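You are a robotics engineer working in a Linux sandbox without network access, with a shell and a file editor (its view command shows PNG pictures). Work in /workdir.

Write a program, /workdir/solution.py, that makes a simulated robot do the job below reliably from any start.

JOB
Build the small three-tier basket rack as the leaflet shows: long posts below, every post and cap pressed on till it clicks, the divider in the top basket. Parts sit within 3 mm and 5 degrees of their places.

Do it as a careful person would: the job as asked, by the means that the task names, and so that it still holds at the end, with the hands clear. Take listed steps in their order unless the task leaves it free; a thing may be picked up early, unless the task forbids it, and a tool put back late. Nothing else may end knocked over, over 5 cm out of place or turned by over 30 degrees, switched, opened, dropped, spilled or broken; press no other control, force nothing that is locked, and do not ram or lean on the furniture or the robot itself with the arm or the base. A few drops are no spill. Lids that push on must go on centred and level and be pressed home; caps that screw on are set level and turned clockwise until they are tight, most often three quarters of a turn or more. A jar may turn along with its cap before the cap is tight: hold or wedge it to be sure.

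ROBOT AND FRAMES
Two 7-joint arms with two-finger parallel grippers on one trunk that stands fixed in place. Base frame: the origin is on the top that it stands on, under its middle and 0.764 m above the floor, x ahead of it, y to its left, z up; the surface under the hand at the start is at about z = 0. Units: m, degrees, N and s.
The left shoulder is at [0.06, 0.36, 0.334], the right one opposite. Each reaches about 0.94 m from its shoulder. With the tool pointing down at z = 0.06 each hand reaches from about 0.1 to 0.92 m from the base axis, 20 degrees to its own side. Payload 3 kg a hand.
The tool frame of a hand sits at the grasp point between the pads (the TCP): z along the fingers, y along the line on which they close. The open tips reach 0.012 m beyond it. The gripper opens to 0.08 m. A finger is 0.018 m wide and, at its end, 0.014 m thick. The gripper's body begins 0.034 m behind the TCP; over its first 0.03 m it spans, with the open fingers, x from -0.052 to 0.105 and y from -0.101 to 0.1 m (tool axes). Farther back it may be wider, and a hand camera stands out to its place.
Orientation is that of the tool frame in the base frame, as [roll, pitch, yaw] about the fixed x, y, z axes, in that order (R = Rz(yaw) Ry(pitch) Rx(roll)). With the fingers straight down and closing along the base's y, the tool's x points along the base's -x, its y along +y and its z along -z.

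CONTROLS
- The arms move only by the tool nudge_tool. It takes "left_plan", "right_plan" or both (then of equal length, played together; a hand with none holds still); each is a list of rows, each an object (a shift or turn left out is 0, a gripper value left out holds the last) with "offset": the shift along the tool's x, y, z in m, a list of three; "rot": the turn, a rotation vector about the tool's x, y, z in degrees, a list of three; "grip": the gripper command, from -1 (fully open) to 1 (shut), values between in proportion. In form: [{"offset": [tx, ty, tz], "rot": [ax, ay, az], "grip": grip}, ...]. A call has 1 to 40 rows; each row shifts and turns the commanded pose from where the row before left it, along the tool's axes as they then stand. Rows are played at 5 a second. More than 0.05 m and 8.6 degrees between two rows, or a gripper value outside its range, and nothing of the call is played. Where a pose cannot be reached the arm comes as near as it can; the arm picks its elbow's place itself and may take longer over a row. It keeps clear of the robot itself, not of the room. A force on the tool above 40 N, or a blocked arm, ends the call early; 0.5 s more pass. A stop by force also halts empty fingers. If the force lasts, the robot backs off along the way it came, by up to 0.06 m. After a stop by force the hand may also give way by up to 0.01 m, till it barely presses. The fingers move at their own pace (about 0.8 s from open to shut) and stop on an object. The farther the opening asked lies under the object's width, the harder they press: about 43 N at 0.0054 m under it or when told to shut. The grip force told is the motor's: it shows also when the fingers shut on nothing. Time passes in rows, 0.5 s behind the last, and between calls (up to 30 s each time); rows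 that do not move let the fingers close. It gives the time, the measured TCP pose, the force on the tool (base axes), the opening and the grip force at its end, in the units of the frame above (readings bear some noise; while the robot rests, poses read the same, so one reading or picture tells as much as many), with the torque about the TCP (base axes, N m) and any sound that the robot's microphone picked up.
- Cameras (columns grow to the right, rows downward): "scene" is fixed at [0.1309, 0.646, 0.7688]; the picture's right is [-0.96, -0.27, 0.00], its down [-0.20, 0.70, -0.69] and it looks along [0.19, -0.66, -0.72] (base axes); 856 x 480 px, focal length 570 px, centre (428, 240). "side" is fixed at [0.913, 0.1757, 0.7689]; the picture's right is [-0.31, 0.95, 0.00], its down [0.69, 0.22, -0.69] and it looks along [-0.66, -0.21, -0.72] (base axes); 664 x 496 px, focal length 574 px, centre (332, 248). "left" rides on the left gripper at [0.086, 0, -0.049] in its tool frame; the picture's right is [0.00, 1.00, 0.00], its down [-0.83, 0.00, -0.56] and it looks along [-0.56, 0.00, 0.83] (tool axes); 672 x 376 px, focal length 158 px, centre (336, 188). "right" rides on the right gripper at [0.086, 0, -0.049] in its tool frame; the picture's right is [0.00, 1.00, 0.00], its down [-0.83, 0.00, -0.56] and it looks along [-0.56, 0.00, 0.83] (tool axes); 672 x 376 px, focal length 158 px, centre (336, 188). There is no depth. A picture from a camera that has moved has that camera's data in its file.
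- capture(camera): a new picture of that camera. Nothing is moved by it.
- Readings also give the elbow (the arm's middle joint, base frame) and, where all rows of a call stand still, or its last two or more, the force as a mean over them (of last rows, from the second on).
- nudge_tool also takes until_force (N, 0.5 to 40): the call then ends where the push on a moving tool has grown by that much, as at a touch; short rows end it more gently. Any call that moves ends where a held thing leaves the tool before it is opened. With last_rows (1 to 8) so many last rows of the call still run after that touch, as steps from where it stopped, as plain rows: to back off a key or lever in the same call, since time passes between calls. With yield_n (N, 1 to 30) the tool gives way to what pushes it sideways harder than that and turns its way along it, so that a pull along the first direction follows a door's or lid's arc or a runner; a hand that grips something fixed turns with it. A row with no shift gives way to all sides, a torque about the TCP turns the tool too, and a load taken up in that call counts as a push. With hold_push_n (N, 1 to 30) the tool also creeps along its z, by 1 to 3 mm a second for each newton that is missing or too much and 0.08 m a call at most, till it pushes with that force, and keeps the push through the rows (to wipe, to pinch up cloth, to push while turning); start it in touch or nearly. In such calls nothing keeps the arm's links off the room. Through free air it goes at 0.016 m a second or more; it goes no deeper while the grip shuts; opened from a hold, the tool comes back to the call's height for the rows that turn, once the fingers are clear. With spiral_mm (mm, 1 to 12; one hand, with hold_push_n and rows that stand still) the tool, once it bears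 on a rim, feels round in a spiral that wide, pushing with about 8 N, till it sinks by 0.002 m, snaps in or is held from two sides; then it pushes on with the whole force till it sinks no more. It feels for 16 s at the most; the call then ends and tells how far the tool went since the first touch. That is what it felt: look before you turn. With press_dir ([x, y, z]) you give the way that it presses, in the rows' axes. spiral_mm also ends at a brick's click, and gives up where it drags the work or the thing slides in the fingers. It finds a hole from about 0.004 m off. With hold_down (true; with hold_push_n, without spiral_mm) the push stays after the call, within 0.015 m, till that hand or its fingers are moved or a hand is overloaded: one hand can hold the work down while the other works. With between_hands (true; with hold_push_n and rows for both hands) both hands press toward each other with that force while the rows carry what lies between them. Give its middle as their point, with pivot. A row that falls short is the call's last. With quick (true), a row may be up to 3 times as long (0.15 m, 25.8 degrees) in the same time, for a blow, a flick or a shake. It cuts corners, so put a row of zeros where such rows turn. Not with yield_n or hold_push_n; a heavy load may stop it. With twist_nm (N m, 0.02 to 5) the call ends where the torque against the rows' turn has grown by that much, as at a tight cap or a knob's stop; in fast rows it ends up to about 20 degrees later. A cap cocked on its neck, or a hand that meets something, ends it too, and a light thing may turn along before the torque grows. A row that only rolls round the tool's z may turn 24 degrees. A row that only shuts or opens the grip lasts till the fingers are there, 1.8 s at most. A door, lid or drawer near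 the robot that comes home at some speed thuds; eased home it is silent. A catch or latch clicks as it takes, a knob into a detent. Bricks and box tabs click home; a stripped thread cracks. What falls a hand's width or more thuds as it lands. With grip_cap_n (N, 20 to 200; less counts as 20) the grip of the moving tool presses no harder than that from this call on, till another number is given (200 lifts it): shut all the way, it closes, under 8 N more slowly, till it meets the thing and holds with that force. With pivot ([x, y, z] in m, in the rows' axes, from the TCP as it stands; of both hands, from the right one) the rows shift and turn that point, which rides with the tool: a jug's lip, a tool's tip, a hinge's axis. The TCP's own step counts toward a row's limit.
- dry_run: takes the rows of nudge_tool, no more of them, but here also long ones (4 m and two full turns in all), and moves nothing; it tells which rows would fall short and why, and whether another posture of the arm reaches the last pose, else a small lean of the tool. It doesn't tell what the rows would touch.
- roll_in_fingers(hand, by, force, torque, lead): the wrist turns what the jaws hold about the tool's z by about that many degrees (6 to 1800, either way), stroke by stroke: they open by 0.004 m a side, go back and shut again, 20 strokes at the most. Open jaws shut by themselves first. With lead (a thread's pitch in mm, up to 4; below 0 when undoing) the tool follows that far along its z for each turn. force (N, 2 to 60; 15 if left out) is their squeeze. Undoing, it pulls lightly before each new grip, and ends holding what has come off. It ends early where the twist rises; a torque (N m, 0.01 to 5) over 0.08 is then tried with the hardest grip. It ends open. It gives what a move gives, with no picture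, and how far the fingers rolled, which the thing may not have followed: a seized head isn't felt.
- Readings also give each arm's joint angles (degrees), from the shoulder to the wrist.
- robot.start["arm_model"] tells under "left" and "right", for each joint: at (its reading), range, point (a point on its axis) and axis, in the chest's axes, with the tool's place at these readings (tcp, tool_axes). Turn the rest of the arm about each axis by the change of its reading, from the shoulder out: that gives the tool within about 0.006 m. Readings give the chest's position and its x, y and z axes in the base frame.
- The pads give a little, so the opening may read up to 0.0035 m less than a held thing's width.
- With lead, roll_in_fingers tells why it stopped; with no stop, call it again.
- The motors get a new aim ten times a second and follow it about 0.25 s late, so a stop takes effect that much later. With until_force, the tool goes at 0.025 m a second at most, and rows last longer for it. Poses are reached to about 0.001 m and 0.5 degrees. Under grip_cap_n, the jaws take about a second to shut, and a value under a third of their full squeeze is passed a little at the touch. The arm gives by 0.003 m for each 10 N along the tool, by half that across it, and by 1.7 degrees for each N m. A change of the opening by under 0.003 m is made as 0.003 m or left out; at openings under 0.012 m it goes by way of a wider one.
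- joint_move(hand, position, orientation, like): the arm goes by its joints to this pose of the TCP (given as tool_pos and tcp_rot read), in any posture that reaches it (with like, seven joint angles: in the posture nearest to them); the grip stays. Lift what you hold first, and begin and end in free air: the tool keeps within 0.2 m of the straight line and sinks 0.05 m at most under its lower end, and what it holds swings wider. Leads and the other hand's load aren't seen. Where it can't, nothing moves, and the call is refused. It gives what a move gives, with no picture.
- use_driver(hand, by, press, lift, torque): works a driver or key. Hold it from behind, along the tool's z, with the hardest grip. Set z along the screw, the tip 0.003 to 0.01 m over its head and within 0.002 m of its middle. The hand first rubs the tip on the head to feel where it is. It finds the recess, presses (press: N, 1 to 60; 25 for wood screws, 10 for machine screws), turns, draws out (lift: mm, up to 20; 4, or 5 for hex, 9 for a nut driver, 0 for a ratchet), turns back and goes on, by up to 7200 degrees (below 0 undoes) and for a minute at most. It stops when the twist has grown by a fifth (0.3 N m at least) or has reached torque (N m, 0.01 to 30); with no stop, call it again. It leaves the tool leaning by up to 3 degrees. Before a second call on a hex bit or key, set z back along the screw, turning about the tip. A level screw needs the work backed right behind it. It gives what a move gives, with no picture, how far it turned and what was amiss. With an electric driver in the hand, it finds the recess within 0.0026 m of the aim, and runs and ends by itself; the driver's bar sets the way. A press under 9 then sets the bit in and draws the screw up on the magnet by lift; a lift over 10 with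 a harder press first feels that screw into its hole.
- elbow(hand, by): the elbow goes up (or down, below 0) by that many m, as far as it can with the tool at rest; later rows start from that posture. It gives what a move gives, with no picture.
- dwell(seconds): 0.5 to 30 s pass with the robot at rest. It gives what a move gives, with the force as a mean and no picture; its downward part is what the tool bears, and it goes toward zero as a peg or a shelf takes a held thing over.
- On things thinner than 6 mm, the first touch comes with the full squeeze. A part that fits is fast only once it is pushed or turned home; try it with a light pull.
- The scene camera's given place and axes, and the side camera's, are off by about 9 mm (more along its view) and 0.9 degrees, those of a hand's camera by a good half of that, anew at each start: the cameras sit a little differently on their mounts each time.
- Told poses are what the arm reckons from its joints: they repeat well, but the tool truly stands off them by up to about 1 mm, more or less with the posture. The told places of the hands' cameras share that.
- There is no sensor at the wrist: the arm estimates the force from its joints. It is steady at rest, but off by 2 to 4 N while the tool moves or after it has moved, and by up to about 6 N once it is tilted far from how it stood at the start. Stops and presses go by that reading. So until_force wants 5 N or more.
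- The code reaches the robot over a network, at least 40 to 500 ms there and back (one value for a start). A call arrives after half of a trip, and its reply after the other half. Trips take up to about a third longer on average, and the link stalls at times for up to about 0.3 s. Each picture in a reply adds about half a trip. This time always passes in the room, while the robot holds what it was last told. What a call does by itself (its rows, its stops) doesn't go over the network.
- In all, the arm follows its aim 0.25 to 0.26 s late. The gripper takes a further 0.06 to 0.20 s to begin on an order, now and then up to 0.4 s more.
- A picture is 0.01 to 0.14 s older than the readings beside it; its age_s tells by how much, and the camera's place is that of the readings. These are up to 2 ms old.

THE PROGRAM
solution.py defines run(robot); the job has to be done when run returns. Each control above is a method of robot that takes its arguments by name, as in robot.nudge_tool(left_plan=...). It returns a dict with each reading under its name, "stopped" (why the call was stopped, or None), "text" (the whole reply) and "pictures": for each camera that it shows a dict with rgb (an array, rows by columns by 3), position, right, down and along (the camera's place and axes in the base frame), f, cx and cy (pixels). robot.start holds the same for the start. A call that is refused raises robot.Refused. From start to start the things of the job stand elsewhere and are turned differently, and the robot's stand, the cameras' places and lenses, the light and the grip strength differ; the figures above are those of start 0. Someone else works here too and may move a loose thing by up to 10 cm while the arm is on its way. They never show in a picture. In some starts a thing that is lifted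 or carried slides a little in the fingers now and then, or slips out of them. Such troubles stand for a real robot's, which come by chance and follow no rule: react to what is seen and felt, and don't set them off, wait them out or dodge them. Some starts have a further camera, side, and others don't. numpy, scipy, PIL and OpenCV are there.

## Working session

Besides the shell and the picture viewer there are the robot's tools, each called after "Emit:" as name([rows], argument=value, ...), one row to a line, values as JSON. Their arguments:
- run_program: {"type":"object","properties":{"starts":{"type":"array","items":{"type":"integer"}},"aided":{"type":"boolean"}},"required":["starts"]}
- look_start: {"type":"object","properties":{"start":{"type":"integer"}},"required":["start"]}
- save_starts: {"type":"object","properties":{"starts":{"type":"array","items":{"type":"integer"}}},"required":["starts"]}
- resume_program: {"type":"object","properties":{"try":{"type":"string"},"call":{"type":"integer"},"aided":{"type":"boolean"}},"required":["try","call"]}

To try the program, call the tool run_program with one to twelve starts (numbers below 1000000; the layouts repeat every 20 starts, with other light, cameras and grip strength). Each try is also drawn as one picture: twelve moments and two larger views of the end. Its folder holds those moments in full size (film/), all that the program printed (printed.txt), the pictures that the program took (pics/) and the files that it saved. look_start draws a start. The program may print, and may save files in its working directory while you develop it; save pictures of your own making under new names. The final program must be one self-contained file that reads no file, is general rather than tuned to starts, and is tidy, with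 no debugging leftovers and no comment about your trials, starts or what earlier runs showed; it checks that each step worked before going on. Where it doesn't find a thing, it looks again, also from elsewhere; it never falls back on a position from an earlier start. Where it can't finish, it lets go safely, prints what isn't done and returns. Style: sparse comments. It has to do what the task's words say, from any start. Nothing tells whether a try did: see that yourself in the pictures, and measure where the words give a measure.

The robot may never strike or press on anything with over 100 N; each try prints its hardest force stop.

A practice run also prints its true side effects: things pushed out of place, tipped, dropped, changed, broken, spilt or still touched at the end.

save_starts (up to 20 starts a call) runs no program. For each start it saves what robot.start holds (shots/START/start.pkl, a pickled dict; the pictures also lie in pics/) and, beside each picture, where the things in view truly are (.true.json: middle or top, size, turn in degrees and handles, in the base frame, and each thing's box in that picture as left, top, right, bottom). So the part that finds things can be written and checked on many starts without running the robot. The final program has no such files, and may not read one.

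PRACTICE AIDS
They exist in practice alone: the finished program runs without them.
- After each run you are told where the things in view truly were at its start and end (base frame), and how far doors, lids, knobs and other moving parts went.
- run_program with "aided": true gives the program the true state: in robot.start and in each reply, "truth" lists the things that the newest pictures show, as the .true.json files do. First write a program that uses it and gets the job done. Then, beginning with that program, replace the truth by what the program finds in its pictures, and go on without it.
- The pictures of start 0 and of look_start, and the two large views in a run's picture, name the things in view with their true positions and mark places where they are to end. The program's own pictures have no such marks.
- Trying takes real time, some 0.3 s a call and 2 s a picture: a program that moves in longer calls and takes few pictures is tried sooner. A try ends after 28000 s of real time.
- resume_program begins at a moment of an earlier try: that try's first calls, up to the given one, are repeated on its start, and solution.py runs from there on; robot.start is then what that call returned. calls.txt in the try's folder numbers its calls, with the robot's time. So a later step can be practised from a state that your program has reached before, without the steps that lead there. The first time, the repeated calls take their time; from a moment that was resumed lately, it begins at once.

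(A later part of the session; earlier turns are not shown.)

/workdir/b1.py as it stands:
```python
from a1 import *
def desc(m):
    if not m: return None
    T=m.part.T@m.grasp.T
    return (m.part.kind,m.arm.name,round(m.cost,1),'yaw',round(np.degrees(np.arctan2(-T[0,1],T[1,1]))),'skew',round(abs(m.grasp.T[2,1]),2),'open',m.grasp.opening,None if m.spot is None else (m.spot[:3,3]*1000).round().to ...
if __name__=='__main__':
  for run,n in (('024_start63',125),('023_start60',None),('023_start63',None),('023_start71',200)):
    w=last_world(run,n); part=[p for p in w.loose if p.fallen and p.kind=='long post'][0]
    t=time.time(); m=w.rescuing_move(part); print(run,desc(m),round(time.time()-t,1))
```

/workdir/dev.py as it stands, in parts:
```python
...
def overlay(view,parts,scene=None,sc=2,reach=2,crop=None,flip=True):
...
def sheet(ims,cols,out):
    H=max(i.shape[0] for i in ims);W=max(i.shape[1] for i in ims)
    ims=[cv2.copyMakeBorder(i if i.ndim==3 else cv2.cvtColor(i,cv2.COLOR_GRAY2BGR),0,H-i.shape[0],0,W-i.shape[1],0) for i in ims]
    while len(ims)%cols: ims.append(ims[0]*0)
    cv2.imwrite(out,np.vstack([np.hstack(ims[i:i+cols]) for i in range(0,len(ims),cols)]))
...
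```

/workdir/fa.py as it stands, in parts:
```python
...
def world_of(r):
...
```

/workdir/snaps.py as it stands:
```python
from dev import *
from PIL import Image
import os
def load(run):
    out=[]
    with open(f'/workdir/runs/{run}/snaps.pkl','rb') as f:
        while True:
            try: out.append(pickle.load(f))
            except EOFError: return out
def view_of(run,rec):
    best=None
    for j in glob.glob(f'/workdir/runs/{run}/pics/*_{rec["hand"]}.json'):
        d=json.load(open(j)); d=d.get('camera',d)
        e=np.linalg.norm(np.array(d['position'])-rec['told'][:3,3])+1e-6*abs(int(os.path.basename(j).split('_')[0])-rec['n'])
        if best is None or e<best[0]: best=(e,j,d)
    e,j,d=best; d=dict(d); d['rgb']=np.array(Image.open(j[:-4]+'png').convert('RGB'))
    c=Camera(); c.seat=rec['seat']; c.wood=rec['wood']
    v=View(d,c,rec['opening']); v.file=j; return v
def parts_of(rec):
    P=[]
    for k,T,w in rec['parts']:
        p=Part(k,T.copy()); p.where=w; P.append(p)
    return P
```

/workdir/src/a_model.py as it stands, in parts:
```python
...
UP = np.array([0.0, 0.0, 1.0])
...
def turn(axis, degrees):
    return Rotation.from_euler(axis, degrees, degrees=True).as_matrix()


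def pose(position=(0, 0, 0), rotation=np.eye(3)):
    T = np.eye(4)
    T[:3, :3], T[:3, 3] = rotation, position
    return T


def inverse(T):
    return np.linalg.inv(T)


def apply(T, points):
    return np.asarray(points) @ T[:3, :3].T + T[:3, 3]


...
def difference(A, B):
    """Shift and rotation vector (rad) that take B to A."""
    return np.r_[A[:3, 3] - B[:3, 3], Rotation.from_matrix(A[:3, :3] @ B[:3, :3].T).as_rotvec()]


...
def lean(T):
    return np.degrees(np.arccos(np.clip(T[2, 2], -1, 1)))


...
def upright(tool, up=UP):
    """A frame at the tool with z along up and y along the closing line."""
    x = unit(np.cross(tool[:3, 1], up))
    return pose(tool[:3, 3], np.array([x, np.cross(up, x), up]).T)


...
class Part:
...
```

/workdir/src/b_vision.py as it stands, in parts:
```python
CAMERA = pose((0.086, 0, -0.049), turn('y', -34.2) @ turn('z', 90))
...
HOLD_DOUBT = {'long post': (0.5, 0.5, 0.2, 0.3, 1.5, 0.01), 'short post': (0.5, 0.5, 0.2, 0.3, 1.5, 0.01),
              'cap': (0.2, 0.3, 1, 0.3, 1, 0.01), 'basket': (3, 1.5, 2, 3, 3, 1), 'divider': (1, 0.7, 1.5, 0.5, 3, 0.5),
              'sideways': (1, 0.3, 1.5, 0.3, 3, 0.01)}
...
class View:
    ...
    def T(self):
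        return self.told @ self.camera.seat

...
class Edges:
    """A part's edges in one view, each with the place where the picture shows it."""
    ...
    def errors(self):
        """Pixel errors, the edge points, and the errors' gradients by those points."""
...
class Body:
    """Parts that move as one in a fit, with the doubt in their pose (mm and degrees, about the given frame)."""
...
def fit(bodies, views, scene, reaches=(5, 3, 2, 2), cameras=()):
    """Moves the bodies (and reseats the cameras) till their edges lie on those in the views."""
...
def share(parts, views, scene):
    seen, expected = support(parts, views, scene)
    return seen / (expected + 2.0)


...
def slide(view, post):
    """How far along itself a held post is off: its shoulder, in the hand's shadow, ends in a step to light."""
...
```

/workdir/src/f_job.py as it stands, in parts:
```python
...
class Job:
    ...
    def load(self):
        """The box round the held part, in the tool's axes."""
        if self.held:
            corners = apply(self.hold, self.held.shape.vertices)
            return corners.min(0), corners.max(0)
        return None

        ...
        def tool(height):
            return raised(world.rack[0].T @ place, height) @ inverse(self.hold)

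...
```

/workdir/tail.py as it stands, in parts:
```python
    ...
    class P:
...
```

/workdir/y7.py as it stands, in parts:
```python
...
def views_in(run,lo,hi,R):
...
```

```bash
cd /workdir; cat dm.py; cat y7.py | head -30; grep -n -B1 "sight hold change" runs/026_start90/log.txt | grep -A1 "look" | grep -v "^--" | paste - - | awk '{print $2,$4, $0}' | cut -c1-150 | sed -n 1,32p
```

```text
# montage of the pictures taken at given calls: dm.py RUN_startN:call,call ...
import sys,glob
from PIL import Image, ImageDraw
ims=[]
for a in sys.argv[1:]:
    run,cs=a.split(':')
    caps=[int(l.split()[0]) for l in open(f'runs/{run}/calls.txt') if 'capture' in l]
    fs=sorted((f for f in glob.glob(f'runs/{run}/pics/*.png') if '/000_' not in f),key=lambda f:int(f.split('/')[-1].split('_')[0]))
    for c in cs.split(','):
        i=next(i for i,n in enumerate(caps) if n>=int(c.rstrip('+')))+c.count('+')
        im=Image.open(fs[i]).convert('RGB').crop((60,0,612,340)); ImageDraw.Draw(im).text((4,4),f'{run} #{caps[i]}',fill=(255,255,0)); ims.append(im)
n=3 if len(ims)>4 else 2
m=Image.new('RGB',(552*n,340*((len(ims)+n-1)//n)))
for i,im in enumerate(ims): m.paste(im,(552*(i%n),340*(i//n)))
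m.save('v/t.png')
from fa import *
import re
def views_in(run,lo,hi,R):
    out=[]; L=open(f'runs/{run}/log.txt').read()
    looks=[(int(m[1]),m[2]) for m in re.finditer(r'#(\d+) look (\w+)',L)]
    files=sorted((f for f in glob.glob(f'runs/{run}/pics/*.json') if '000_' not in f and 'true' not in f),key=lambda f:int(os.path.basename(f).split('_')[0]))
    assert len(files)==len(looks),(len(files),len(looks))
    for (n,h),f in zip(looks,files):
        if lo<=n<=hi:
            r=[r for r in R if r['n']>=n][0]; a=[a for a in r['arms'] if a['name']==h][0]
            c=Camera(); vars(c).update(a['camera']); d=json.load(open(f)); d['rgb']=np.array(Image.open(f[:-4]+'png').convert('RGB'))
            w=float(re.findall(r'#%d t\d+ .* w([\d.]+)'%(n-1),L)[0])/1000
            v=View(d,c,w); v.n=n; out.append(v)
    return out
def tilt(p): return f"{(p.middle*1000).round()} lean {lean(p.T):.0f} toward {np.degrees(np.arctan2(p.T[1,2],p.T[0,2])):.0f}"
if __name__=='__main__':
  ims=[]
  for run,lo,hi,close,n in (('022_start0',140,151,162,151),('022_start0',163,173,186,173),('022_start8',146,154,170,154),('022_start8',155,165,170,165),('022_start8',176,186,None,186)):
    R=load(run); r=[r for r in R if r['n']==n][-1]; w=world_of(r)
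    t=[t for t in r['truth'] if t['name']=='post cap' and t.get('tilt',0)>20][0]
    w.loose=[p for p in w.loose if np.linalg.norm(p.middle-t['centre'])>0.05 or p.kind!='cap' or (lean(p.T)<20 and np.linalg.norm(p.middle-t['centre'])>0.015)]
    V=views_in(run,lo,hi,R); print(run,[v.n for v in V],'true',t['centre'],t['yaw'],t['tilt'],w.missing())
    f=find_standing(V,w.board,w.parts,['cap']) or find_fallen(V,w.board,w.parts,['cap'])
    if not f: print('  not found'); continue
    p=f[0]; print('  found',tilt(p)); right_way_up(p,V,w.parts); print('  turned',tilt(p)); bed(p,V,w.parts); print('  bedded',tilt(p))
    if close:
        C=views_in(run,close,close,R); right_way_up(p,C+V[:3],w.parts); bed(p,C+V,w.parts); print('  close',tilt(p)); V=V+C
    ims+=[overlay(v,[p],w.parts+[p],sc=6,crop=(p.middle,22)) for v in V[-4:]]+[np.zeros((10,10,3),np.uint8)]*(4-len(V[-4:]))
  sheet(ims,4,'v/y7.png')
#123 left 131-  #123 look left bias[-1.   0.  -0.2]	132:  sight hold change [ 0.2 -0.1  0.1  0.   0.3 -0. ]
#152 right 165-  #152 look right bias[-0.5  0.1  0.4]	166:  sight hold change [ 0.5 -0.2  3.4  0.   0.5  0. ]
#158 right 173-  #158 look right bias[-0.2 -0.6  0.7]	174:  sight hold change [ 0.7  0.1 -0.   0.   0.3 -0. ]
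#177 right 200-  #177 look right bias[-0.3 -0.2  0.6]	201:  sight hold change [ 0.6 -0.5  0.8  0.4  0.5  0. ]
#179 right 204-  #179 look right bias[-0.1 -0.2  0.8]	205:  sight hold change [15.   0.4  0.2 -0.5 11.1  0.1]
#185 right 215-  #185 look right bias[-0.3 -0.2  0.5]	216:  sight hold change [-15.1   0.1  -0.3   0.4 -11.4  -0. ]
#188 right 219-  #188 look right bias[-0.2 -0.3  0.7]	220:  sight hold change [ 0.1 -0.8  0.   0.   0.1  0. ]
#193 right 225-  #193 look right bias[-0.3 -0.2  1.1]	226:  sight hold change [-0.1  0.5  0.1  0.   0.2 -0. ]
#195 right 233-  #195 look right bias[-0.  -0.3  0.5]	234:  sight hold change [-1.1  0.1 -0.3 -0.1 -0.4  0. ]
#197 right 237-  #197 look right bias[-0.6 -0.2  0.9]	238:  sight hold change [ 1.1  0.1  0.2 -0.   1.2  0. ]
#202 right 244-  #202 look right bias[-0.2 -0.2  0.7]	245:  sight hold change [-0.  -0.2  0.5  0.1 -0.3 -0. ]
#219 right 269-  #219 look right bias[-0.4 -0.1  0.2]	270:  sight hold change [-0.2  0.1  2.5  0.2 -0.2 -0. ]
#221 right 273-  #221 look right bias[-0.8 -0.   0.7]	274:  sight hold change [ 0.1 -0.2  0.  -0.3  0.1  0. ]
#225 right 279-  #225 look right bias[-0.3 -0.2  0.4]	280:  sight hold change [ 0.1  0.1 -0.  -0.2  0.1  0. ]
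#246 right 308-  #246 look right bias[-0.2 -0.3  0.6]	309:  sight hold change [-0.6  0.4 -0.8 -0.4 -0.5 -0. ]
#248 right 312-  #248 look right bias[-0.1 -0.1  0.7]	313:  sight hold change [ 0.4 -0.   0.   0.1  0.2  0. ]
#252 right 318-  #252 look right bias[-0.2 -0.3  0.5]	319:  sight hold change [ 0.5 -0.2  0.2  0.3  0.6 -0. ]
#331 right 409-  #331 look right bias[-0.2 -0.3  0.6]	410:  sight hold change [ 0.5  0.5  0.4 -1.   0.6 -0.4]
#334 right 414-  #334 look right bias[-0.4 -0.3  0.4]	415:  sight hold change [-0.  -0.2 -0.3 -0.  -0.1  0. ]
#344 right 425-  #344 look right bias[-0.2 -0.2  0.3]	426:  sight hold change [-0.1 -0.   0.   0.  -0.  -0. ]
#374 right 463-  #374 look right bias[-0.3 -0.   0.6]	464:  sight hold change [-0.  -0.1  0.4  0.  -0.2 -0. ]
#396 right 490-  #396 look right bias[-0.2 -0.   0.5]	491:  sight hold change [-0.1  0.   0.4 -0.  -0.   0. ]
#425 left 524-  #425 look left bias[-1.  -0.  -0.1]	525:  sight hold change [ 0.1 -0.2 -0.   0.   0.  -0. ]
#447 left 551-  #447 look left bias[-1.5 -0.1  0.3]	552:  sight hold change [ 8.7 -0.7  2.2  0.2  8.8 -0. ]
#454 left 563-  #454 look left bias[-1.1 -0.1 -0.3]	564:  sight hold change [-9.   1.  -0.6 -0.7 -8.7  0.1]
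#460 left 570-  #460 look left bias[-1.2  0.1  0.1]	571:  sight hold change [ 0.4 -0.6  0.1  0.4  0.1 -0. ]
#466 left 577-  #466 look left bias[-1.1  0.  -0.1]	578:  sight hold change [-0.6  0.4 -0.6  0.2 -0.7 -0. ]
#468 left 585-  #468 look left bias[-1.   0.1  0.1]	586:  sight hold change [-10.4  -1.4  -3.8   0.6 -13.3   0.1]
#472 left 594-  #472 look left bias[-0.9 -0.3 -0.1]	595:  sight hold change [10.9  1.5  4.3 -0.9 14.3 -0.1]
#475 left 598-  #475 look left bias[-1.2 -0.  -0.1]	599:  sight hold change [11.  -0.4  0.3 -0.2 10.4  0. ]
#480 left 604-  #480 look left bias[-1.2  0.1 -0.4]	605:  sight hold change [-10.8   0.1  -0.7   0.6 -10.4  -0.1]
#483 left 613-  #483 look left bias[-0.9  0.2 -0.3]	614:  sight hold change [-0.4  0.2  0.4 -0.3  0.1  0. ]
```

```bash
cd /workdir; cat fa.py | head -40; cat > b7.py <<'EOF'
from b1 import *
from y7 import views_in
def sights(run,lo,hi):
    R=load(run); out=[]
    for r in R:
        if r['tag']=='sight' and lo<=r['n']<=hi:
            w=world_of(r); v=views_in(run,r['n'],r['n'],R)[0]
            part=[p for p,(k,T,where) in zip(w.parts if False else [None]*len(r['parts']),r['parts'])]
            out.append((r,w,v))
    return out
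if __name__=='__main__':
  ims=[]
  for run,ns in (('026_start90',(177,179,447,454,468,475)),):
    R=load(run)
    for n in ns:
        r=[r for r in R if r['tag']=='sight' and r['n']==n][0]; v=views_in(run,n,n,R)[0]
        parts=[Part(k,T) for k,T,where in r['parts']]; held=[p for p,x in zip(parts,r['parts']) if x[2]=='held'][0]
        t=[t for t in r['truth'] if t['name']==held.kind]; t=min(t,key=lambda t:np.linalg.norm(t['centre']-held.middle))
        print(n,(held.middle*1000).round(1),round(lean(held.T),1),t['centre'],t.get('tilt'))
        ims.append(overlay(v,[held],parts,sc=4,crop=(held.middle,50)))
  sheet(ims,3,'v/t.png')
EOF
python3 b7.py 0
```

```text
from snaps import *
def world_of(r):
    st=pickle.load(open('shots/0/start.pkl','rb'))
    class L: reply=st
    arms=[]
    for d in r['arms']:
        a=Arm.__new__(Arm); vars(a).update(d); a.link=L; a.camera=Camera(); vars(a.camera).update(d['camera']); arms.append(a)
    w=World(arms); w.board=Board.__new__(Board); vars(w.board).update(r['board']); w.to_do=r['to_do']
    for (k,T,where),x in zip(r['parts'],r['extra']):
        p=Part(k,T.copy()); vars(p).update(x); p.where=where; (w.rack if where=='rack' else w.loose).append(p)
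    return w
if __name__=='__main__':
  for run,i in (('016_start7',102),('016_start8',104),('016_start11',95),('016_start4',91),('016_start10',88)):
    r=load(run)[i]; w=world_of(r); T=r['told']@inverse(CAMERA); T[2,3]=0.068 if 'trouble' in r['tag'] else 0.061; a=w.arms[0]
    q,J,A,room=a.solve([T]); print(run,'leaflet',show(difference(w.board.leaflet,np.eye(4))).round(),'q',q[0].round())
    R=w.room()
    for n,p in (('wrist',J[0,4]),('j7',J[0,6]),('heel',T[:3,3]-0.207*T[:3,2]),('fore.3',J[0,4]*.7+J[0,3]*.3)):
        print('   ',n,(p*1000).round(),'to parts',round(R.tree.query(p)[0]*1000),'to leaflet',round(-apply(inverse(w.board.leaflet),p)[0]*1000))
177 [365.9 106.8 223.5] 0.2 [0.367, 0.106, 0.224] 0
179 [369.3 107.5 138. ] 11.3 [0.365, 0.106, 0.139] 0
447 [367.2 109.2 218.4] 8.7 [0.368, 0.108, 0.22] 0
454 [367.6 107.1 244.9] 0.5 [0.367, 0.106, 0.246] 0
468 [363.5 -67.6 223.6] 13.2 [0.367, -0.069, 0.221] 0
475 [364.4 -65.1 245.8] 11.1 [0.366, -0.067, 0.247] 0
```

View /workdir/v/t.png

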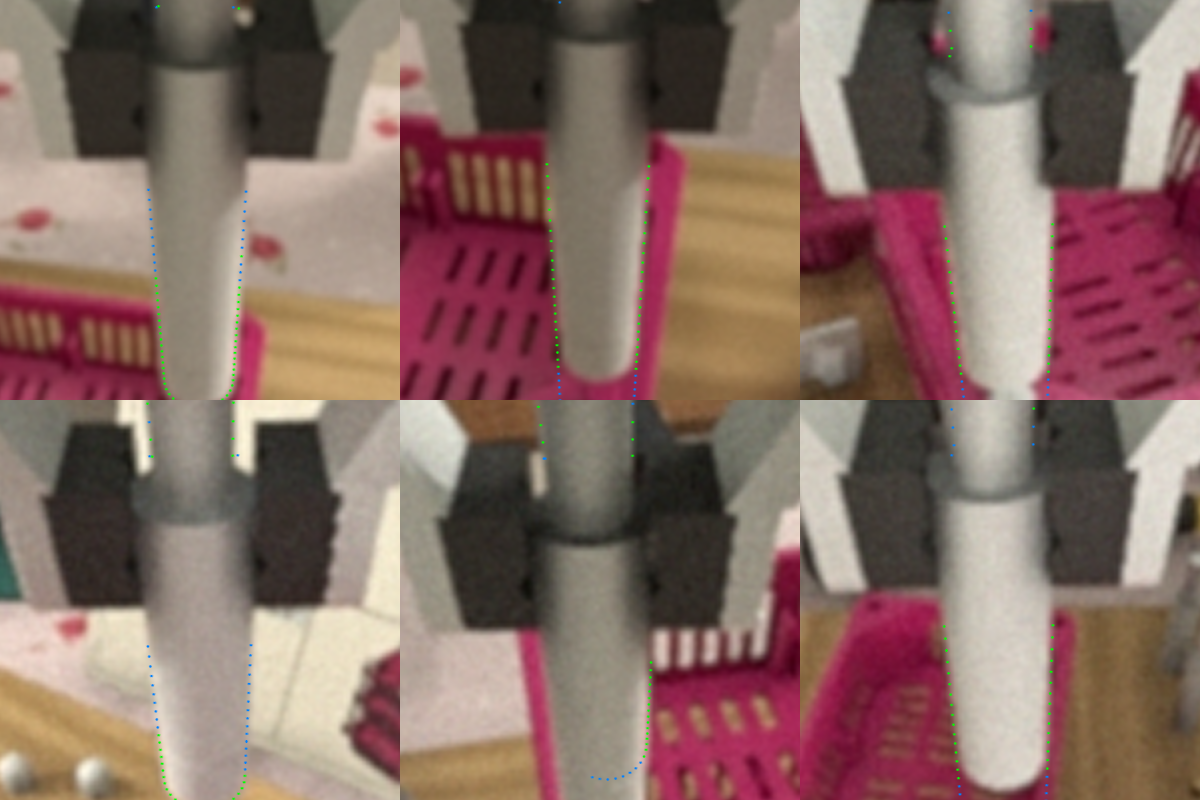

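```bash
cd /workdir; cat > b8.py <<'EOF'
from b1 import *
from y7 import views_in
def case(run,n,R):
    i=[k for k,r in enumerate(R) if r['tag']=='sight' and r['n']==n][0]; r=R[i]; v=views_in(run,n,n,R)[0]
    parts=[Part(k,T) for k,T,where in r['parts']]; held=[p for p,x in zip(parts,r['parts']) if x[2]=='held'][0]
    g=[x for x in R[:i] if x['tag']=='take'][-1]['hold']
    return r,v,parts,held,g
if __name__=='__main__':
  for run,ns in (('026_start90',(177,179,447,454,468,475)),):
    R=load(run)
    for n in ns:
        r,view,scene,part,start=case(run,n,R); out=[]
        for swing in (0,-6,6,-12,12):
            part.T=view.tool@pose(rotation=turn('y',swing))@start; s0=share([part],[view],scene)
            for _ in range(2):
                sl=slide(view,part); part.T=part.T@pose(UP*sl)
                fit([Body([part],HOLD_DOUBT[part.kind],upright(view.tool,part.T[:3,2]))],[view],scene,(8,5,3,2))
            d=difference(inverse(view.tool)@part.T,start)
            out.append(f'{swing}: {s0:.2f}->{share([part],[view],scene):.2f} sw{np.degrees(d[4]):.1f} z{d[2]*1000:.1f}')
        print(n,' | '.join(out))
EOF
python3 b8.py 0
```

```text
177 0: 0.33->0.26 sw0.5 z0.8 | -6: 0.25->0.34 sw-0.3 z0.1 | 6: 0.38->0.25 sw0.6 z1.0 | -12: 0.24->0.38 sw-13.5 z-3.5 | 12: 0.36->0.46 sw11.9 z0.9
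179 0: 0.25->0.12 sw-0.1 z0.7 | -6: 0.15->0.16 sw-0.5 z0.1 | 6: 0.36->0.12 sw-0.0 z0.9 | -12: 0.20->0.41 sw-11.2 z-2.7 | 12: 0.46->0.51 sw11.5 z1.1
447 0: 0.29->0.21 sw-0.1 z1.0 | -6: 0.18->0.31 sw-1.0 z0.5 | 6: 0.34->0.48 sw5.2 z1.6 | -12: 0.12->0.20 sw-11.5 z-2.2 | 12: 0.27->0.49 sw8.8 z2.2
454 0: 0.43->0.51 sw0.1 z1.6 | -6: 0.30->0.60 sw-0.1 z0.6 | 6: 0.36->0.51 sw0.3 z1.8 | -12: 0.25->0.39 sw-11.9 z-1.9 | 12: 0.27->0.31 sw9.7 z2.2
468 0: 0.38->0.27 sw-0.4 z1.0 | -6: 0.32->0.45 sw-1.9 z0.3 | 6: 0.38->0.26 sw-0.4 z1.1 | -12: 0.28->0.58 sw-13.7 z-2.7 | 12: 0.31->0.53 sw6.9 z2.1
475 0: 0.20->0.17 sw0.0 z0.9 | -6: 0.21->0.23 sw-0.7 z0.3 | 6: 0.34->0.16 sw-0.2 z1.5 | -12: 0.20->0.36 sw-9.5 z-1.4 | 12: 0.32->0.50 sw11.0 z1.9
```

```bash
cd /workdir; cat > b9.py <<'EOF'
from b8 import *
ims=[]
for run,ns in (('026_start90',(179,447,475)),('026_start86',(492,517,623))):
    R=load(run)
    for n in ns:
        n=[r['n'] for r in R if r['tag']=='sight' and r['n']>=n][0]
        r,view,scene,part,start=case(run,n,R)
        part.T=view.tool@start
        for _ in range(2):
            part.T=part.T@pose(UP*slide(view,part))
            fit([Body([part],HOLD_DOUBT[part.kind],upright(view.tool,part.T[:3,2]))],[view],scene,(8,5,3,2))
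        e=Edges(view,part,scene,3); err=e.errors()[0]
        L,Rr,B=e.normal[:,0]<-0.9,e.normal[:,0]>0.9,e.normal[:,1]>0.7
        print(run,n,view.f,'seat',(difference(view.camera.seat,np.eye(4))*1000).round(1),[(int(m.sum()),np.median(err[m]).round(2),np.median(e.weight[m]/e.expected[m]).round(2)) for m in (L,Rr,B)],round(share([part],[view],scene),2))
        ims.append(overlay(view,[part],scene,sc=5,crop=(apply(part.T,UP*0.03),40)))
sheet(ims,3,'v/t.png')
EOF
python3 b9.py 0
```

```text
026_start90 179 158.4 seat [-0.2 -3.3  3.  -4.1 -8.5 -1. ] [(40, np.float64(-1.36), np.float64(0.95)), (41, np.float64(-1.43), np.float64(0.93)), (15, np.float64(0.16), np.float64(0.12))] 0.12
026_start90 447 158.4 seat [-3.1  2.4  8.9 -2.5  4.4 15.1] [(31, np.float64(-1.25), np.float64(0.95)), (30, np.float64(-1.28), np.float64(0.94)), (15, np.float64(-1.78), np.float64(0.29))] 0.21
026_start90 475 158.4 seat [-3.1  2.4  8.9 -2.5  4.4 15.1] [(31, np.float64(-1.37), np.float64(0.94)), (30, np.float64(-1.28), np.float64(0.92)), (15, np.float64(-0.17), np.float64(0.19))] 0.17
026_start86 492 158.4 seat [-3.3 -0.1  7.8 -5.4 -4.7  4.1] [(31, np.float64(-1.35), np.float64(0.95)), (30, np.float64(-1.41), np.float64(0.93)), (16, np.float64(-2.41), np.float64(0.28))] 0.16
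026_start86 517 158.4 seat [-3.3 -0.1  7.8 -5.4 -4.7  4.1] [(17, np.float64(-1.33), np.float64(0.88)), (28, np.float64(-1.17), np.float64(0.87)), (14, np.float64(1.15), np.float64(0.07))] 0.15
026_start86 623 158.4 seat [-3.3 -0.1  7.8 -5.4 -4.7  4.1] [(30, np.float64(-0.02), np.float64(0.31)), (7, np.float64(0.12), np.float64(0.31)), (15, np.float64(-2.39), np.float64(0.31))] 0.54
```

View /workdir/v/t.png

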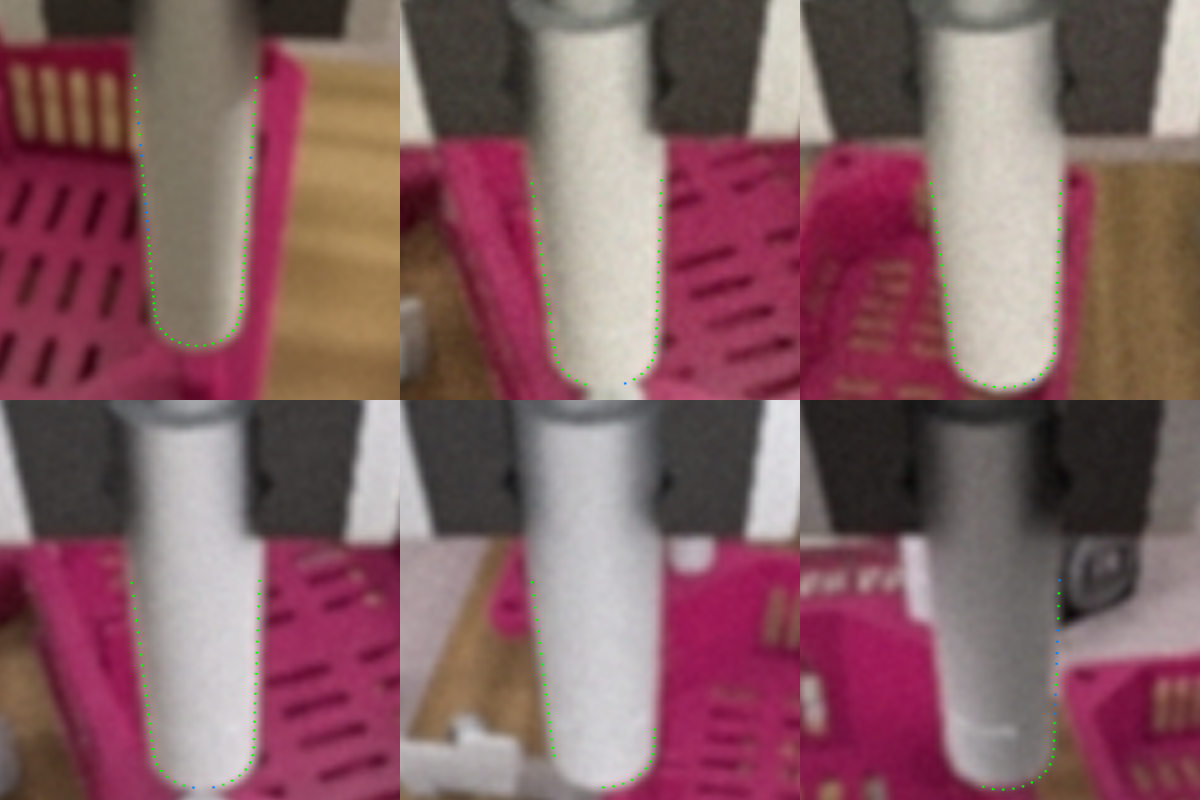

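```bash
cd /workdir; cat > b10.py <<'EOF'
from b8 import *
import glob
rows=[]
for d in sorted(glob.glob('runs/02[2-6]_*')):
    run=d.split('/')[-1]
    try: R=load(run)
    except Exception: continue
    g=None
    for r in R:
        if r['tag'] in ('take','hand_over'): g=r['hold']
        if r['tag']!='sight' or not r['truth'] or g is None: continue
        h=[(k,T) for k,T,where in r['parts'] if where=='held']
        if not h or 'post' not in h[0][0] or g[2,2]>-0.8: continue
        k,T=h[0]; tool=r['told']@inverse(CAMERA); P=Part(k,T); E=Part(k,tool@g)
        t=[t for t in r['truth'] if t['name']==k]
        if not t: continue
        t=min(t,key=lambda t:np.linalg.norm(t['centre']-P.middle))
        if np.linalg.norm(t['centre']-P.middle)>0.03: continue
        sw=np.degrees(difference(inverse(tool)@T,g)[4])
        rows.append((run,r['n'],k,round(sw,1),round(lean(E.T),1),t.get('tilt',0),((t['centre']-E.middle)*1000).round(1),((t['centre']-P.middle)*1000).round(1)))
print(len(rows))
pickle.dump(rows,open('v/held_rows.pkl','wb'))
for r in rows:
    if abs(r[3])>3 or abs(r[4]-r[5])>3: print(*r)
EOF
python3 b10.py 0
```

```text
965
022_start10 181 long post 4.4 0.2 1 [ -1.4   1.  -27.4] [  0.1  -0.5 -28. ]
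022_start10 190 long post 4.0 0.1 1 [  0.8   0.2 -26.8] [ -1.3  -0.5 -25.3]
022_start10 194 long post 4.7 3.8 4 [ -1.4  -0.9 -27.4] [ -3.7  -1.  -26.5]
022_start8 274 long post 4.1 0.2 0 [ -0.4   0.3 -26.8] [  1.2  -1.2 -25.5]
022_start8 279 long post 6.4 0.2 0 [  0.4  -1.5 -27.3] [  0.9   2.9 -17.5]
022_start8 285 long post 4.3 0.2 0 [  1.5   0.  -26.8] [ -0.5  -0.9 -25.6]
022_start8 392 long post 4.5 0.2 1 [ -0.4  -0.7 -25.9] [  1.5  -1.5 -27.9]
022_start8 395 long post 3.2 0.2 1 [  0.8  -1.3 -26. ] [  0.4   0.2 -26. ]
022_start8 398 long post 3.8 0.4 1 [  1.1   0.6 -25.2] [ -0.5  -0.3 -25.1]
022_start8 402 long post 5.6 2.4 1 [  3.6  -0.5 -24.7] [  1.1   0.1 -25.4]
022_start8 408 long post 4.5 0.2 3 [ -3.1   1.5 -25.1] [ -1.3   0.6 -27.7]
022_start8 411 long post 3.6 0.3 4 [  0.5  -3.9 -25.5] [  0.2  -2.2 -26.3]
022_start8 416 long post 15.5 0.1 3 [  4.1   2.  -24.9] [ -1.5  -1.  -24.2]
022_start8 420 long post 2.3 15.7 12 [ -2.4  -1.  -25.3] [ -3.3  -1.9 -26. ]
023_start60 195 long post -32.1 0.1 90 [-16.8 -37.3  18.7] [-0.   0.5 -0.6]
023_start61 326 long post -77.1 15.3 90 [  5.6 -23.3  10.8] [-0.   1.6 -1.1]
023_start62 289 long post -46.5 0.5 90 [  4.8 -13.1  12.8] [ 0.1 -0.5 -1.6]
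023_start64 223 long post -28.1 12.1 90 [-14.7 -12.7  11.5] [-0.1 -1.  -1.3]
023_start65 238 long post -61.8 0.0 90 [-19.3   8.2  16.2] [-0.7 -0.1 -1.1]
023_start66 333 long post -27.7 12.2 65 [-19.3  -2.9   3.2] [-0.3 -0.3 -2.4]
023_start67 275 long post -69.7 0.2 90 [27.5 -4.5 17.4] [ 5.1 -0.1  0.7]
023_start67 328 long post 5.3 2.8 3 [-0.3  1.2 -0.6] [-2.2 -0.9  0.7]
023_start68 205 long post -80.0 0.1 90 [-11.5  22.4  14.2] [ 0.1 -0.3 -1.9]
024_start60 176 long post 4.9 0.3 1 [  1.2   0.2 -12. ] [  1.6  -2.6 -11.9]
024_start60 179 long post 5.0 0.3 1 [  1.    0.6 -12.2] [ -1.4   1.6 -12.2]
024_start60 183 long post 4.6 5.1 6 [  0.3  -0.7 -12.3] [ -1.9  -2.3 -12.1]
024_start60 226 long post 4.3 0.3 1 [  0.9  -0.1 -25.5] [  0.9  -1.8 -29.9]
024_start60 229 long post 5.4 0.2 1 [  1.3   0.8 -25.9] [ -2.1   2.3 -14.5]
024_start60 232 long post 6.3 5.2 4 [ -0.5   2.  -25.6] [ -3.2   3.9 -16.2]
024_start60 245 long post 11.3 6.2 6 [  5.4  -4.7 -25.2] [  1.1  -0.7 -12.9]
024_start60 250 long post 4.6 0.1 12 [ -7.   -3.5 -25. ] [ -5.4  -2.9 -29.1]
024_start60 253 long post 16.0 0.3 13 [  1.1   9.8 -24.8] [  1.2   3.8 -27.9]
024_start60 256 long post 18.1 0.0 12 [  9.   -4.8 -24.5] [  3.5  -1.9 -29.6]
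024_start60 260 long post 3.1 18.2 5 [  2.5   0.7 -24.7] [  4.3   0.7 -12.9]
024_start60 310 long post 6.5 0.2 0 [  1.7   0.9 -14.3] [  4.4   2.4 -14.5]
024_start61 135 long post 3.5 0.3 1 [ -0.1   0.3 -26.9] [  1.5  -0.6 -27.1]
024_start61 138 long post 3.9 0.4 1 [  0.4  -0.4 -28. ] [  0.3   1.5 -26.3]
024_start61 142 long post 5.3 0.1 1 [  0.7   0.1 -27.3] [ -1.7  -1.3 -25.3]
024_start61 146 long post 3.8 1.1 1 [  0.7   2.  -27.5] [ -0.4   0.5 -28.3]
024_start61 153 long post 4.5 0.2 2 [ -1.5   0.7 -26.8] [  0.6  -0.2 -25.8]
024_start61 156 long post 4.6 0.1 2 [  0.2  -2.2 -27. ] [ -0.1   0.3 -26.1]
024_start61 160 long post 4.9 0.2 2 [  1.4   1.4 -27.5] [ -1.9  -0.8 -10.2]
024_start62 133 long post 7.7 0.2 2 [ -0.6  -0.7 -15.4] [ -3.8  -2.6 -15.6]
024_start62 152 long post 7.1 0.5 1 [ -0.6   0.3 -15.4] [ -4.    0.9 -15.6]
024_start62 227 long post 4.2 0.3 0 [ -0.2   1.  -14.7] [ -0.6   3.3 -10. ]
024_start62 232 long post 6.1 0.1 0 [ -0.5  -0.  -15.6] [ -2.5  -2.1 -14.9]
024_start62 244 long post 6.6 0.3 0 [  0.    0.9 -15.3] [ -0.4   4.1 -15.4]
024_start63 133 long post -43.7 0.6 90 [ 0.2 -1.3 13.1] [ 1.1 -3.3 -0.2]
024_start64 144 long post 67.7 15.0 90 [ 11.8 -24.    8.5] [ 0.1 -1.  -1.1]
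024_start64 214 long post 3.6 0.3 1 [  3.9   1.4 -26.3] [  2.2   0.5 -26. ]
024_start64 216 long post 3.2 2.9 4 [  2.9  -1.7 -26. ] [  1.4  -1.3 -23.4]
024_start64 218 long post 5.1 3.1 2 [  4.4  -1.  -26.1] [  2.1  -0.3 -24.1]
024_start64 232 long post 14.2 0.1 1 [  5.    1.9 -25.8] [ -0.1  -1.3 -24.7]
024_start65 118 long post 3.8 0.1 0 [ -1.    0.4 -26.7] [  0.5  -1.  -27.2]
024_start65 128 long post 4.3 0.1 0 [  1.2  -0.  -26.2] [ -0.6  -1.2 -25.1]
024_start65 131 long post 13.9 3.9 3 [  3.4  -3.2 -26.5] [ -1.5   0.9 -24.9]
024_start65 138 long post 14.4 0.2 7 [ -5.4   2.9 -26. ] [ -0.1  -0.5 -26.4]
024_start65 143 long post 4.7 0.4 6 [  0.1  -6.7 -26.2] [  0.   -4.2 -25.6]
024_start65 149 long post 4.7 0.4 6 [  6.    3.4 -26.6] [  4.    2.4 -26.2]
024_start65 153 long post 4.5 4.8 1 [  3.8  -0.8 -27.8] [  1.7  -1.2 -26.5]
024_start65 197 long post 3.4 0.2 0 [ -0.7   0.5 -25.3] [  0.6  -0.7 -26.7]
024_start65 202 long post 4.2 0.0 0 [  0.   -1.  -25.9] [ -0.2   1.1 -25.4]
024_start65 207 long post 4.0 0.4 0 [  1.1   0.1 -25.8] [ -0.7  -0.9 -25.4]
024_start65 216 long post 4.5 0.4 3 [ -3.    1.4 -25.4] [ -0.9   0.5 -25.6]
024_start65 223 long post 6.0 0.2 3 [  3.    1.4 -25.7] [  1.   -0.6 -25.6]
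024_start65 227 long post 3.0 6.1 3 [  0.1   0.7 -25.5] [ -0.9  -0.6 -25.9]
024_start66 173 long post 5.3 0.1 0 [ -1.2   1.3 -25.5] [ -3.3   2.4 -25.8]
024_start66 220 long post 6.7 0.2 0 [  1.3   0.2 -26.4] [ -2.4   1.9 -16.5]
024_start66 223 long post 4.3 6.3 6 [ -1.1   1.3 -26.3] [ -2.9   2.3 -24.9]
024_start66 231 long post 4.2 5.5 1 [  1.6  -0.9 -26.4] [  0.    0.2 -25.6]
024_start66 237 long post 2.1 0.0 4 [ -2.3  -1.8 -25.8] [ -1.5  -1.1 -26.7]
024_start66 243 long post 7.7 0.3 4 [  3.5  -2.  -26.5] [ -0.9   0.3 -14.7]
024_start66 246 long post 2.3 7.8 4 [  1.   -0.5 -26.1] [  1.5  -0.5 -12.2]
024_start67 188 long post 49.3 0.2 90 [ 8.9 41.2 16.9] [-0.4  0.3 -0.2]
024_start68 137 long post 6.9 0.4 1 [  0.9   0.6 -14.5] [ -2.2  -0.8 -14.6]
024_start68 140 long post 6.4 6.7 6 [ -0.7   0.8 -15.2] [ -3.    3.4 -14.9]
024_start68 159 long post 7.2 0.3 1 [  1.3   0.4 -14.7] [ -2.   -1.  -14.8]
024_start68 163 long post 6.6 7.1 6 [ -0.9  -0.  -14.5] [ -4.2   0.3 -14.2]
024_start69 117 long post 3.1 0.2 0 [  0.   -0.1 -28.5] [  1.4  -1.  -29.1]
024_start69 122 long post 5.8 0.1 0 [ -0.3   0.2 -28. ] [ -0.2   4.2 -18.3]
024_start69 128 long post 4.1 0.2 0 [ -1.3  -0.2 -27.6] [ -3.2  -1.2 -26.4]
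024_start69 131 long post 11.5 3.8 2 [  1.7  -2.3 -27.9] [ -3.3   2.3 -15.8]
024_start69 139 long post 3.3 0.3 6 [ -4.5   2.1 -27.7] [ -3.2   1.  -28.9]
024_start69 144 long post 4.0 0.2 6 [ -1.2  -3.8 -27.4] [ -1.1  -1.8 -26.7]
024_start69 149 long post 4.4 0.0 6 [  2.9   2.3 -27.7] [  0.9   1.3 -27.1]
024_start69 153 long post 3.6 4.3 1 [  1.5  -0.5 -27.4] [ -0.2  -0.1 -15.9]
024_start69 198 long post 4.1 0.1 0 [  1.3  -0.3 -26.5] [  3.8  -2.  -14.3]
024_start69 203 long post 4.3 0.1 0 [ -0.    2.1 -26.5] [  0.    5.2 -15. ]
024_start69 209 long post 4.8 0.2 0 [ -1.6  -0.9 -25.5] [ -4.4  -2.5 -14.9]
024_start69 212 long post 4.5 4.6 5 [ -4.    0.2 -25.8] [ -6.   -0.1 -14.9]
024_start69 225 long post 5.2 4.7 3 [ -2.6   0.1 -26. ] [ -5.1  -0.2 -26.8]
024_start69 236 long post 5.8 0.1 2 [ -0.5  -0.2 -26.1] [  3.2  -2.1 -13.8]
024_start69 239 long post 5.9 0.4 2 [ -0.2   0.2 -26.4] [ -0.3   4.2 -15.2]
024_start69 243 long post 6.4 0.2 2 [ -1.   -0.4 -26.4] [ -4.5  -2.5 -15.7]
024_start69 246 long post 6.0 6.3 4 [ -3.3   0.6 -25.6] [ -6.1   0.2 -14.4]
025_start72 817 short post 69.2 15.2 90 [-33.3   9.6   0. ] [ 0.5 -0.2 -1.5]
025_start73 330 long post 85.6 0.2 90 [-31.   26.   14.4] [ 0.3 -0.8  0.5]
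025_start77 567 short post 6.4 0.9 1 [ 1.4  0.7 -0.2] [ 2.  -0.7  1.3]
026_start86 492 short post 9.2 0.4 0 [-0.1  1.2  0.1] [-0.7 -0.9  2.2]
026_start86 517 short post 7.6 0.3 0 [-0.5  1.5 -0.1] [-0.1 -0.2  2. ]
026_start86 620 short post 11.7 0.3 0 [-1.4  0.1  0.2] [ 1.9 -0.7  2.1]
026_start86 629 short post 11.2 0.2 0 [-0.6  0.4 -0.3] [-0.5 -2.6  1.5]
026_start90 179 long post 11.5 0.4 0 [ 0.9 -0.3 -1.1] [-4.3 -1.5  1. ]
026_start90 447 short post 8.8 0.4 0 [ 1.2  1.2 -1.1] [ 0.8 -1.2  1.6]
026_start90 468 short post -13.7 0.7 0 [ 2.3 -0.3 -1.1] [ 3.5 -1.4 -2.6]
026_start90 475 short post 11.0 0.2 0 [ 1.   1.2 -1.4] [ 1.6 -1.9  1.2]
026_start94 551 short post 4.5 0.8 1 [ 0.3  0.3 -0.6] [ 0.4 -0.2  2.3]
026_start94 563 short post 5.8 4.4 4 [ 0.4  0.9 -0.5] [0.5 0.3 2.8]
026_start94 575 short post 6.5 6.6 7 [-0.1  0.2 -1.3] [ 1.1 -1.2  1.4]
026_start94 613 short post 5.1 0.8 1 [ 0.4  0.8 -1.1] [ 0.4 -0.6  1.4]
```

```bash
cd /workdir; for s in 85 88 94; do python3 lg.py 026 $s | grep -B1 -A0 -E "short post (does not|has swung)" | cut -c1-420; done; grep -h "^take short post" runs/026_*/log.txt | awk '{for(i=1;i<=NF;i++) if($i=="pitch") print $(i+1)}' | sort -n | uniq -c | tr '\n' ' '; cat > b9.py <<'EOF'
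from b8 import *
ims=[]
for run,ns in (('026_start85',(640,660)),('026_start88',(655,690)),('026_start94',(551,563))):
    R=load(run)
    for n in ns:
        n=[r['n'] for r in R if r['tag']=='sight' and r['n']>=n][0]
        r,view,scene,part,start=case(run,n,R)
        t=min([t for t in r['truth'] if t['name']==part.kind],key=lambda t:np.linalg.norm(t['centre']-part.middle))
        E=Part(part.kind,view.tool@start)
        print(run,n,'hold-grasped',(difference(inverse(view.tool)@part.T,start)*[1e3,1e3,1e3,57,57,57]).round(1),'true-grasped',((t['centre']-E.middle)@view.tool[:3,:3]*1000).round(1),'pitch',np.degrees(np.arcsin(view.tool[2,0])).round(),'slide',slide(view,E).round(4))
        ims.append(overlay(view,[E],scene,sc=4,crop=(apply(part.T,UP*0.04),50)))
sheet(ims,3,'v/t.png')
EOF
python3 b9.py 0
```

```text
#588 take short post L c3.5 s s s s s s s s s s s s 
#691 TROUBLE in mount: the short post does not go on s[2.0, -0.2, -2.5, 0.2, 1.7, 0.1] s[-1.6, 0.1, 2.6, -0.1, -1.3, -0.1] s[-1.6, -0.1, 0.7, 0.2, 0.1, 0.1]  lies [('short post', [311, 109, 250], 29)] s s s s *snap ok 
#619 take short post L c3.6 s[-1.3, -0.4, 2.0, -0.2, 1.5, -0.1] s s[1.4, 0.1, -2.2, -0.2, -1.3, -0.1] s[-1.4, -0.1, 2.3, 0.2, 0.6, 0.1] s[1.4, 0.2, -2.3, -0.2, -0.7, -0.1] s[-1.5, -0.1, 1.9, 0.1, 1.1, 0.1] s[1.5, 0.1, -2.0, -0.1, -1.1, -0.1] s[-1.3, -0.1, 2.1, 0.1, 1.3, 0.1] s[1.4, 0.1, -2.0, -0.1, -1.2, -0.1] s[-1.1, -0.1, 2.0, 0.2, 0.9, 0.1] s s s s s 
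#707 TROUBLE in mount: the short post does not go on s s[5.3, -0.3, -4.1, 0.3, 1.0, 0.2] s[-4.7, -0.2, 4.6, 0.1, -0.7, 0.0]  lies [('short post', [307, 112, 248], 30)] s s s *snap ok 
#536 take short post L c3.7 s[-0.7, 0.4, 1.6, -0.3, 0.5, -0.2] s[2.5, -0.3, 2.6, 0.6, 3.9, 0.3] s s[2.1, -0.1, 0.2, 0.1, 0.7, 0.0] s[-5.7, 0.3, -3.5, -0.6, -5.7, -0.3] 
#583 TROUBLE in mount: the short post has swung in the fingers s[3.5, -0.3, -4.4, -0.2, 0.3, -0.1] s s[-4.5, -0.0, 3.2, -0.1, -2.0, -0.1]  lies [('short post', [306, 112, 249], 30), ('cap', [397, 67, 20], 0)] s s s[4.3, 0.0, 2.6, -0.1, 4.2, -0.1] s[-4.4, -0.0, -2.6, 0.0, -4.2, -0.0] s *snap ok 
      5 -10      29 -0       9 0       7 30 026_start85 645 hold-grasped [ 1.9  0.3 -2.1 -0.2 -0.4 -0.1] true-grasped [ 1.1  1.1 -0.1] pitch 30.0 slide 0.002
026_start85 660 hold-grasped [ 1.6  0.3 -1.5 -0.1  0.  -0.1] true-grasped [0.7 0.7 0.3] pitch 30.0 slide 0.0016
026_start88 655 hold-grasped [-1.3 -0.2  2.   0.1  1.4  0. ] true-grasped [1.1 1.8 0.2] pitch 29.0 slide -0.0011
026_start88 691 hold-grasped [-1.2 -0.2  1.9  0.1  1.5  0.1] true-grasped [1.5 1.9 0.1] pitch 27.0 slide -0.001Traceback (most recent call last):
  File "/workdir/b9.py", line 7, in <module>
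    r,view,scene,part,start=case(run,n,R)
                            ~~~~^^^^^^^^^
  File "/workdir/b8.py", line 4, in case
    i=[k for k,r in enumerate(R) if r['tag']=='sight' and r['n']==n][0]; r=R[i]; v=views_in(run,n,n,R)[0]
                                                                                   ~~~~~~~~^^^^^^^^^^^
  File "/workdir/y7.py", line 7, in views_in
    assert len(files)==len(looks),(len(files),len(looks))
           ^^^^^^^^^^^^^^^^^^^^^^
AssertionError: (136, 137)
```

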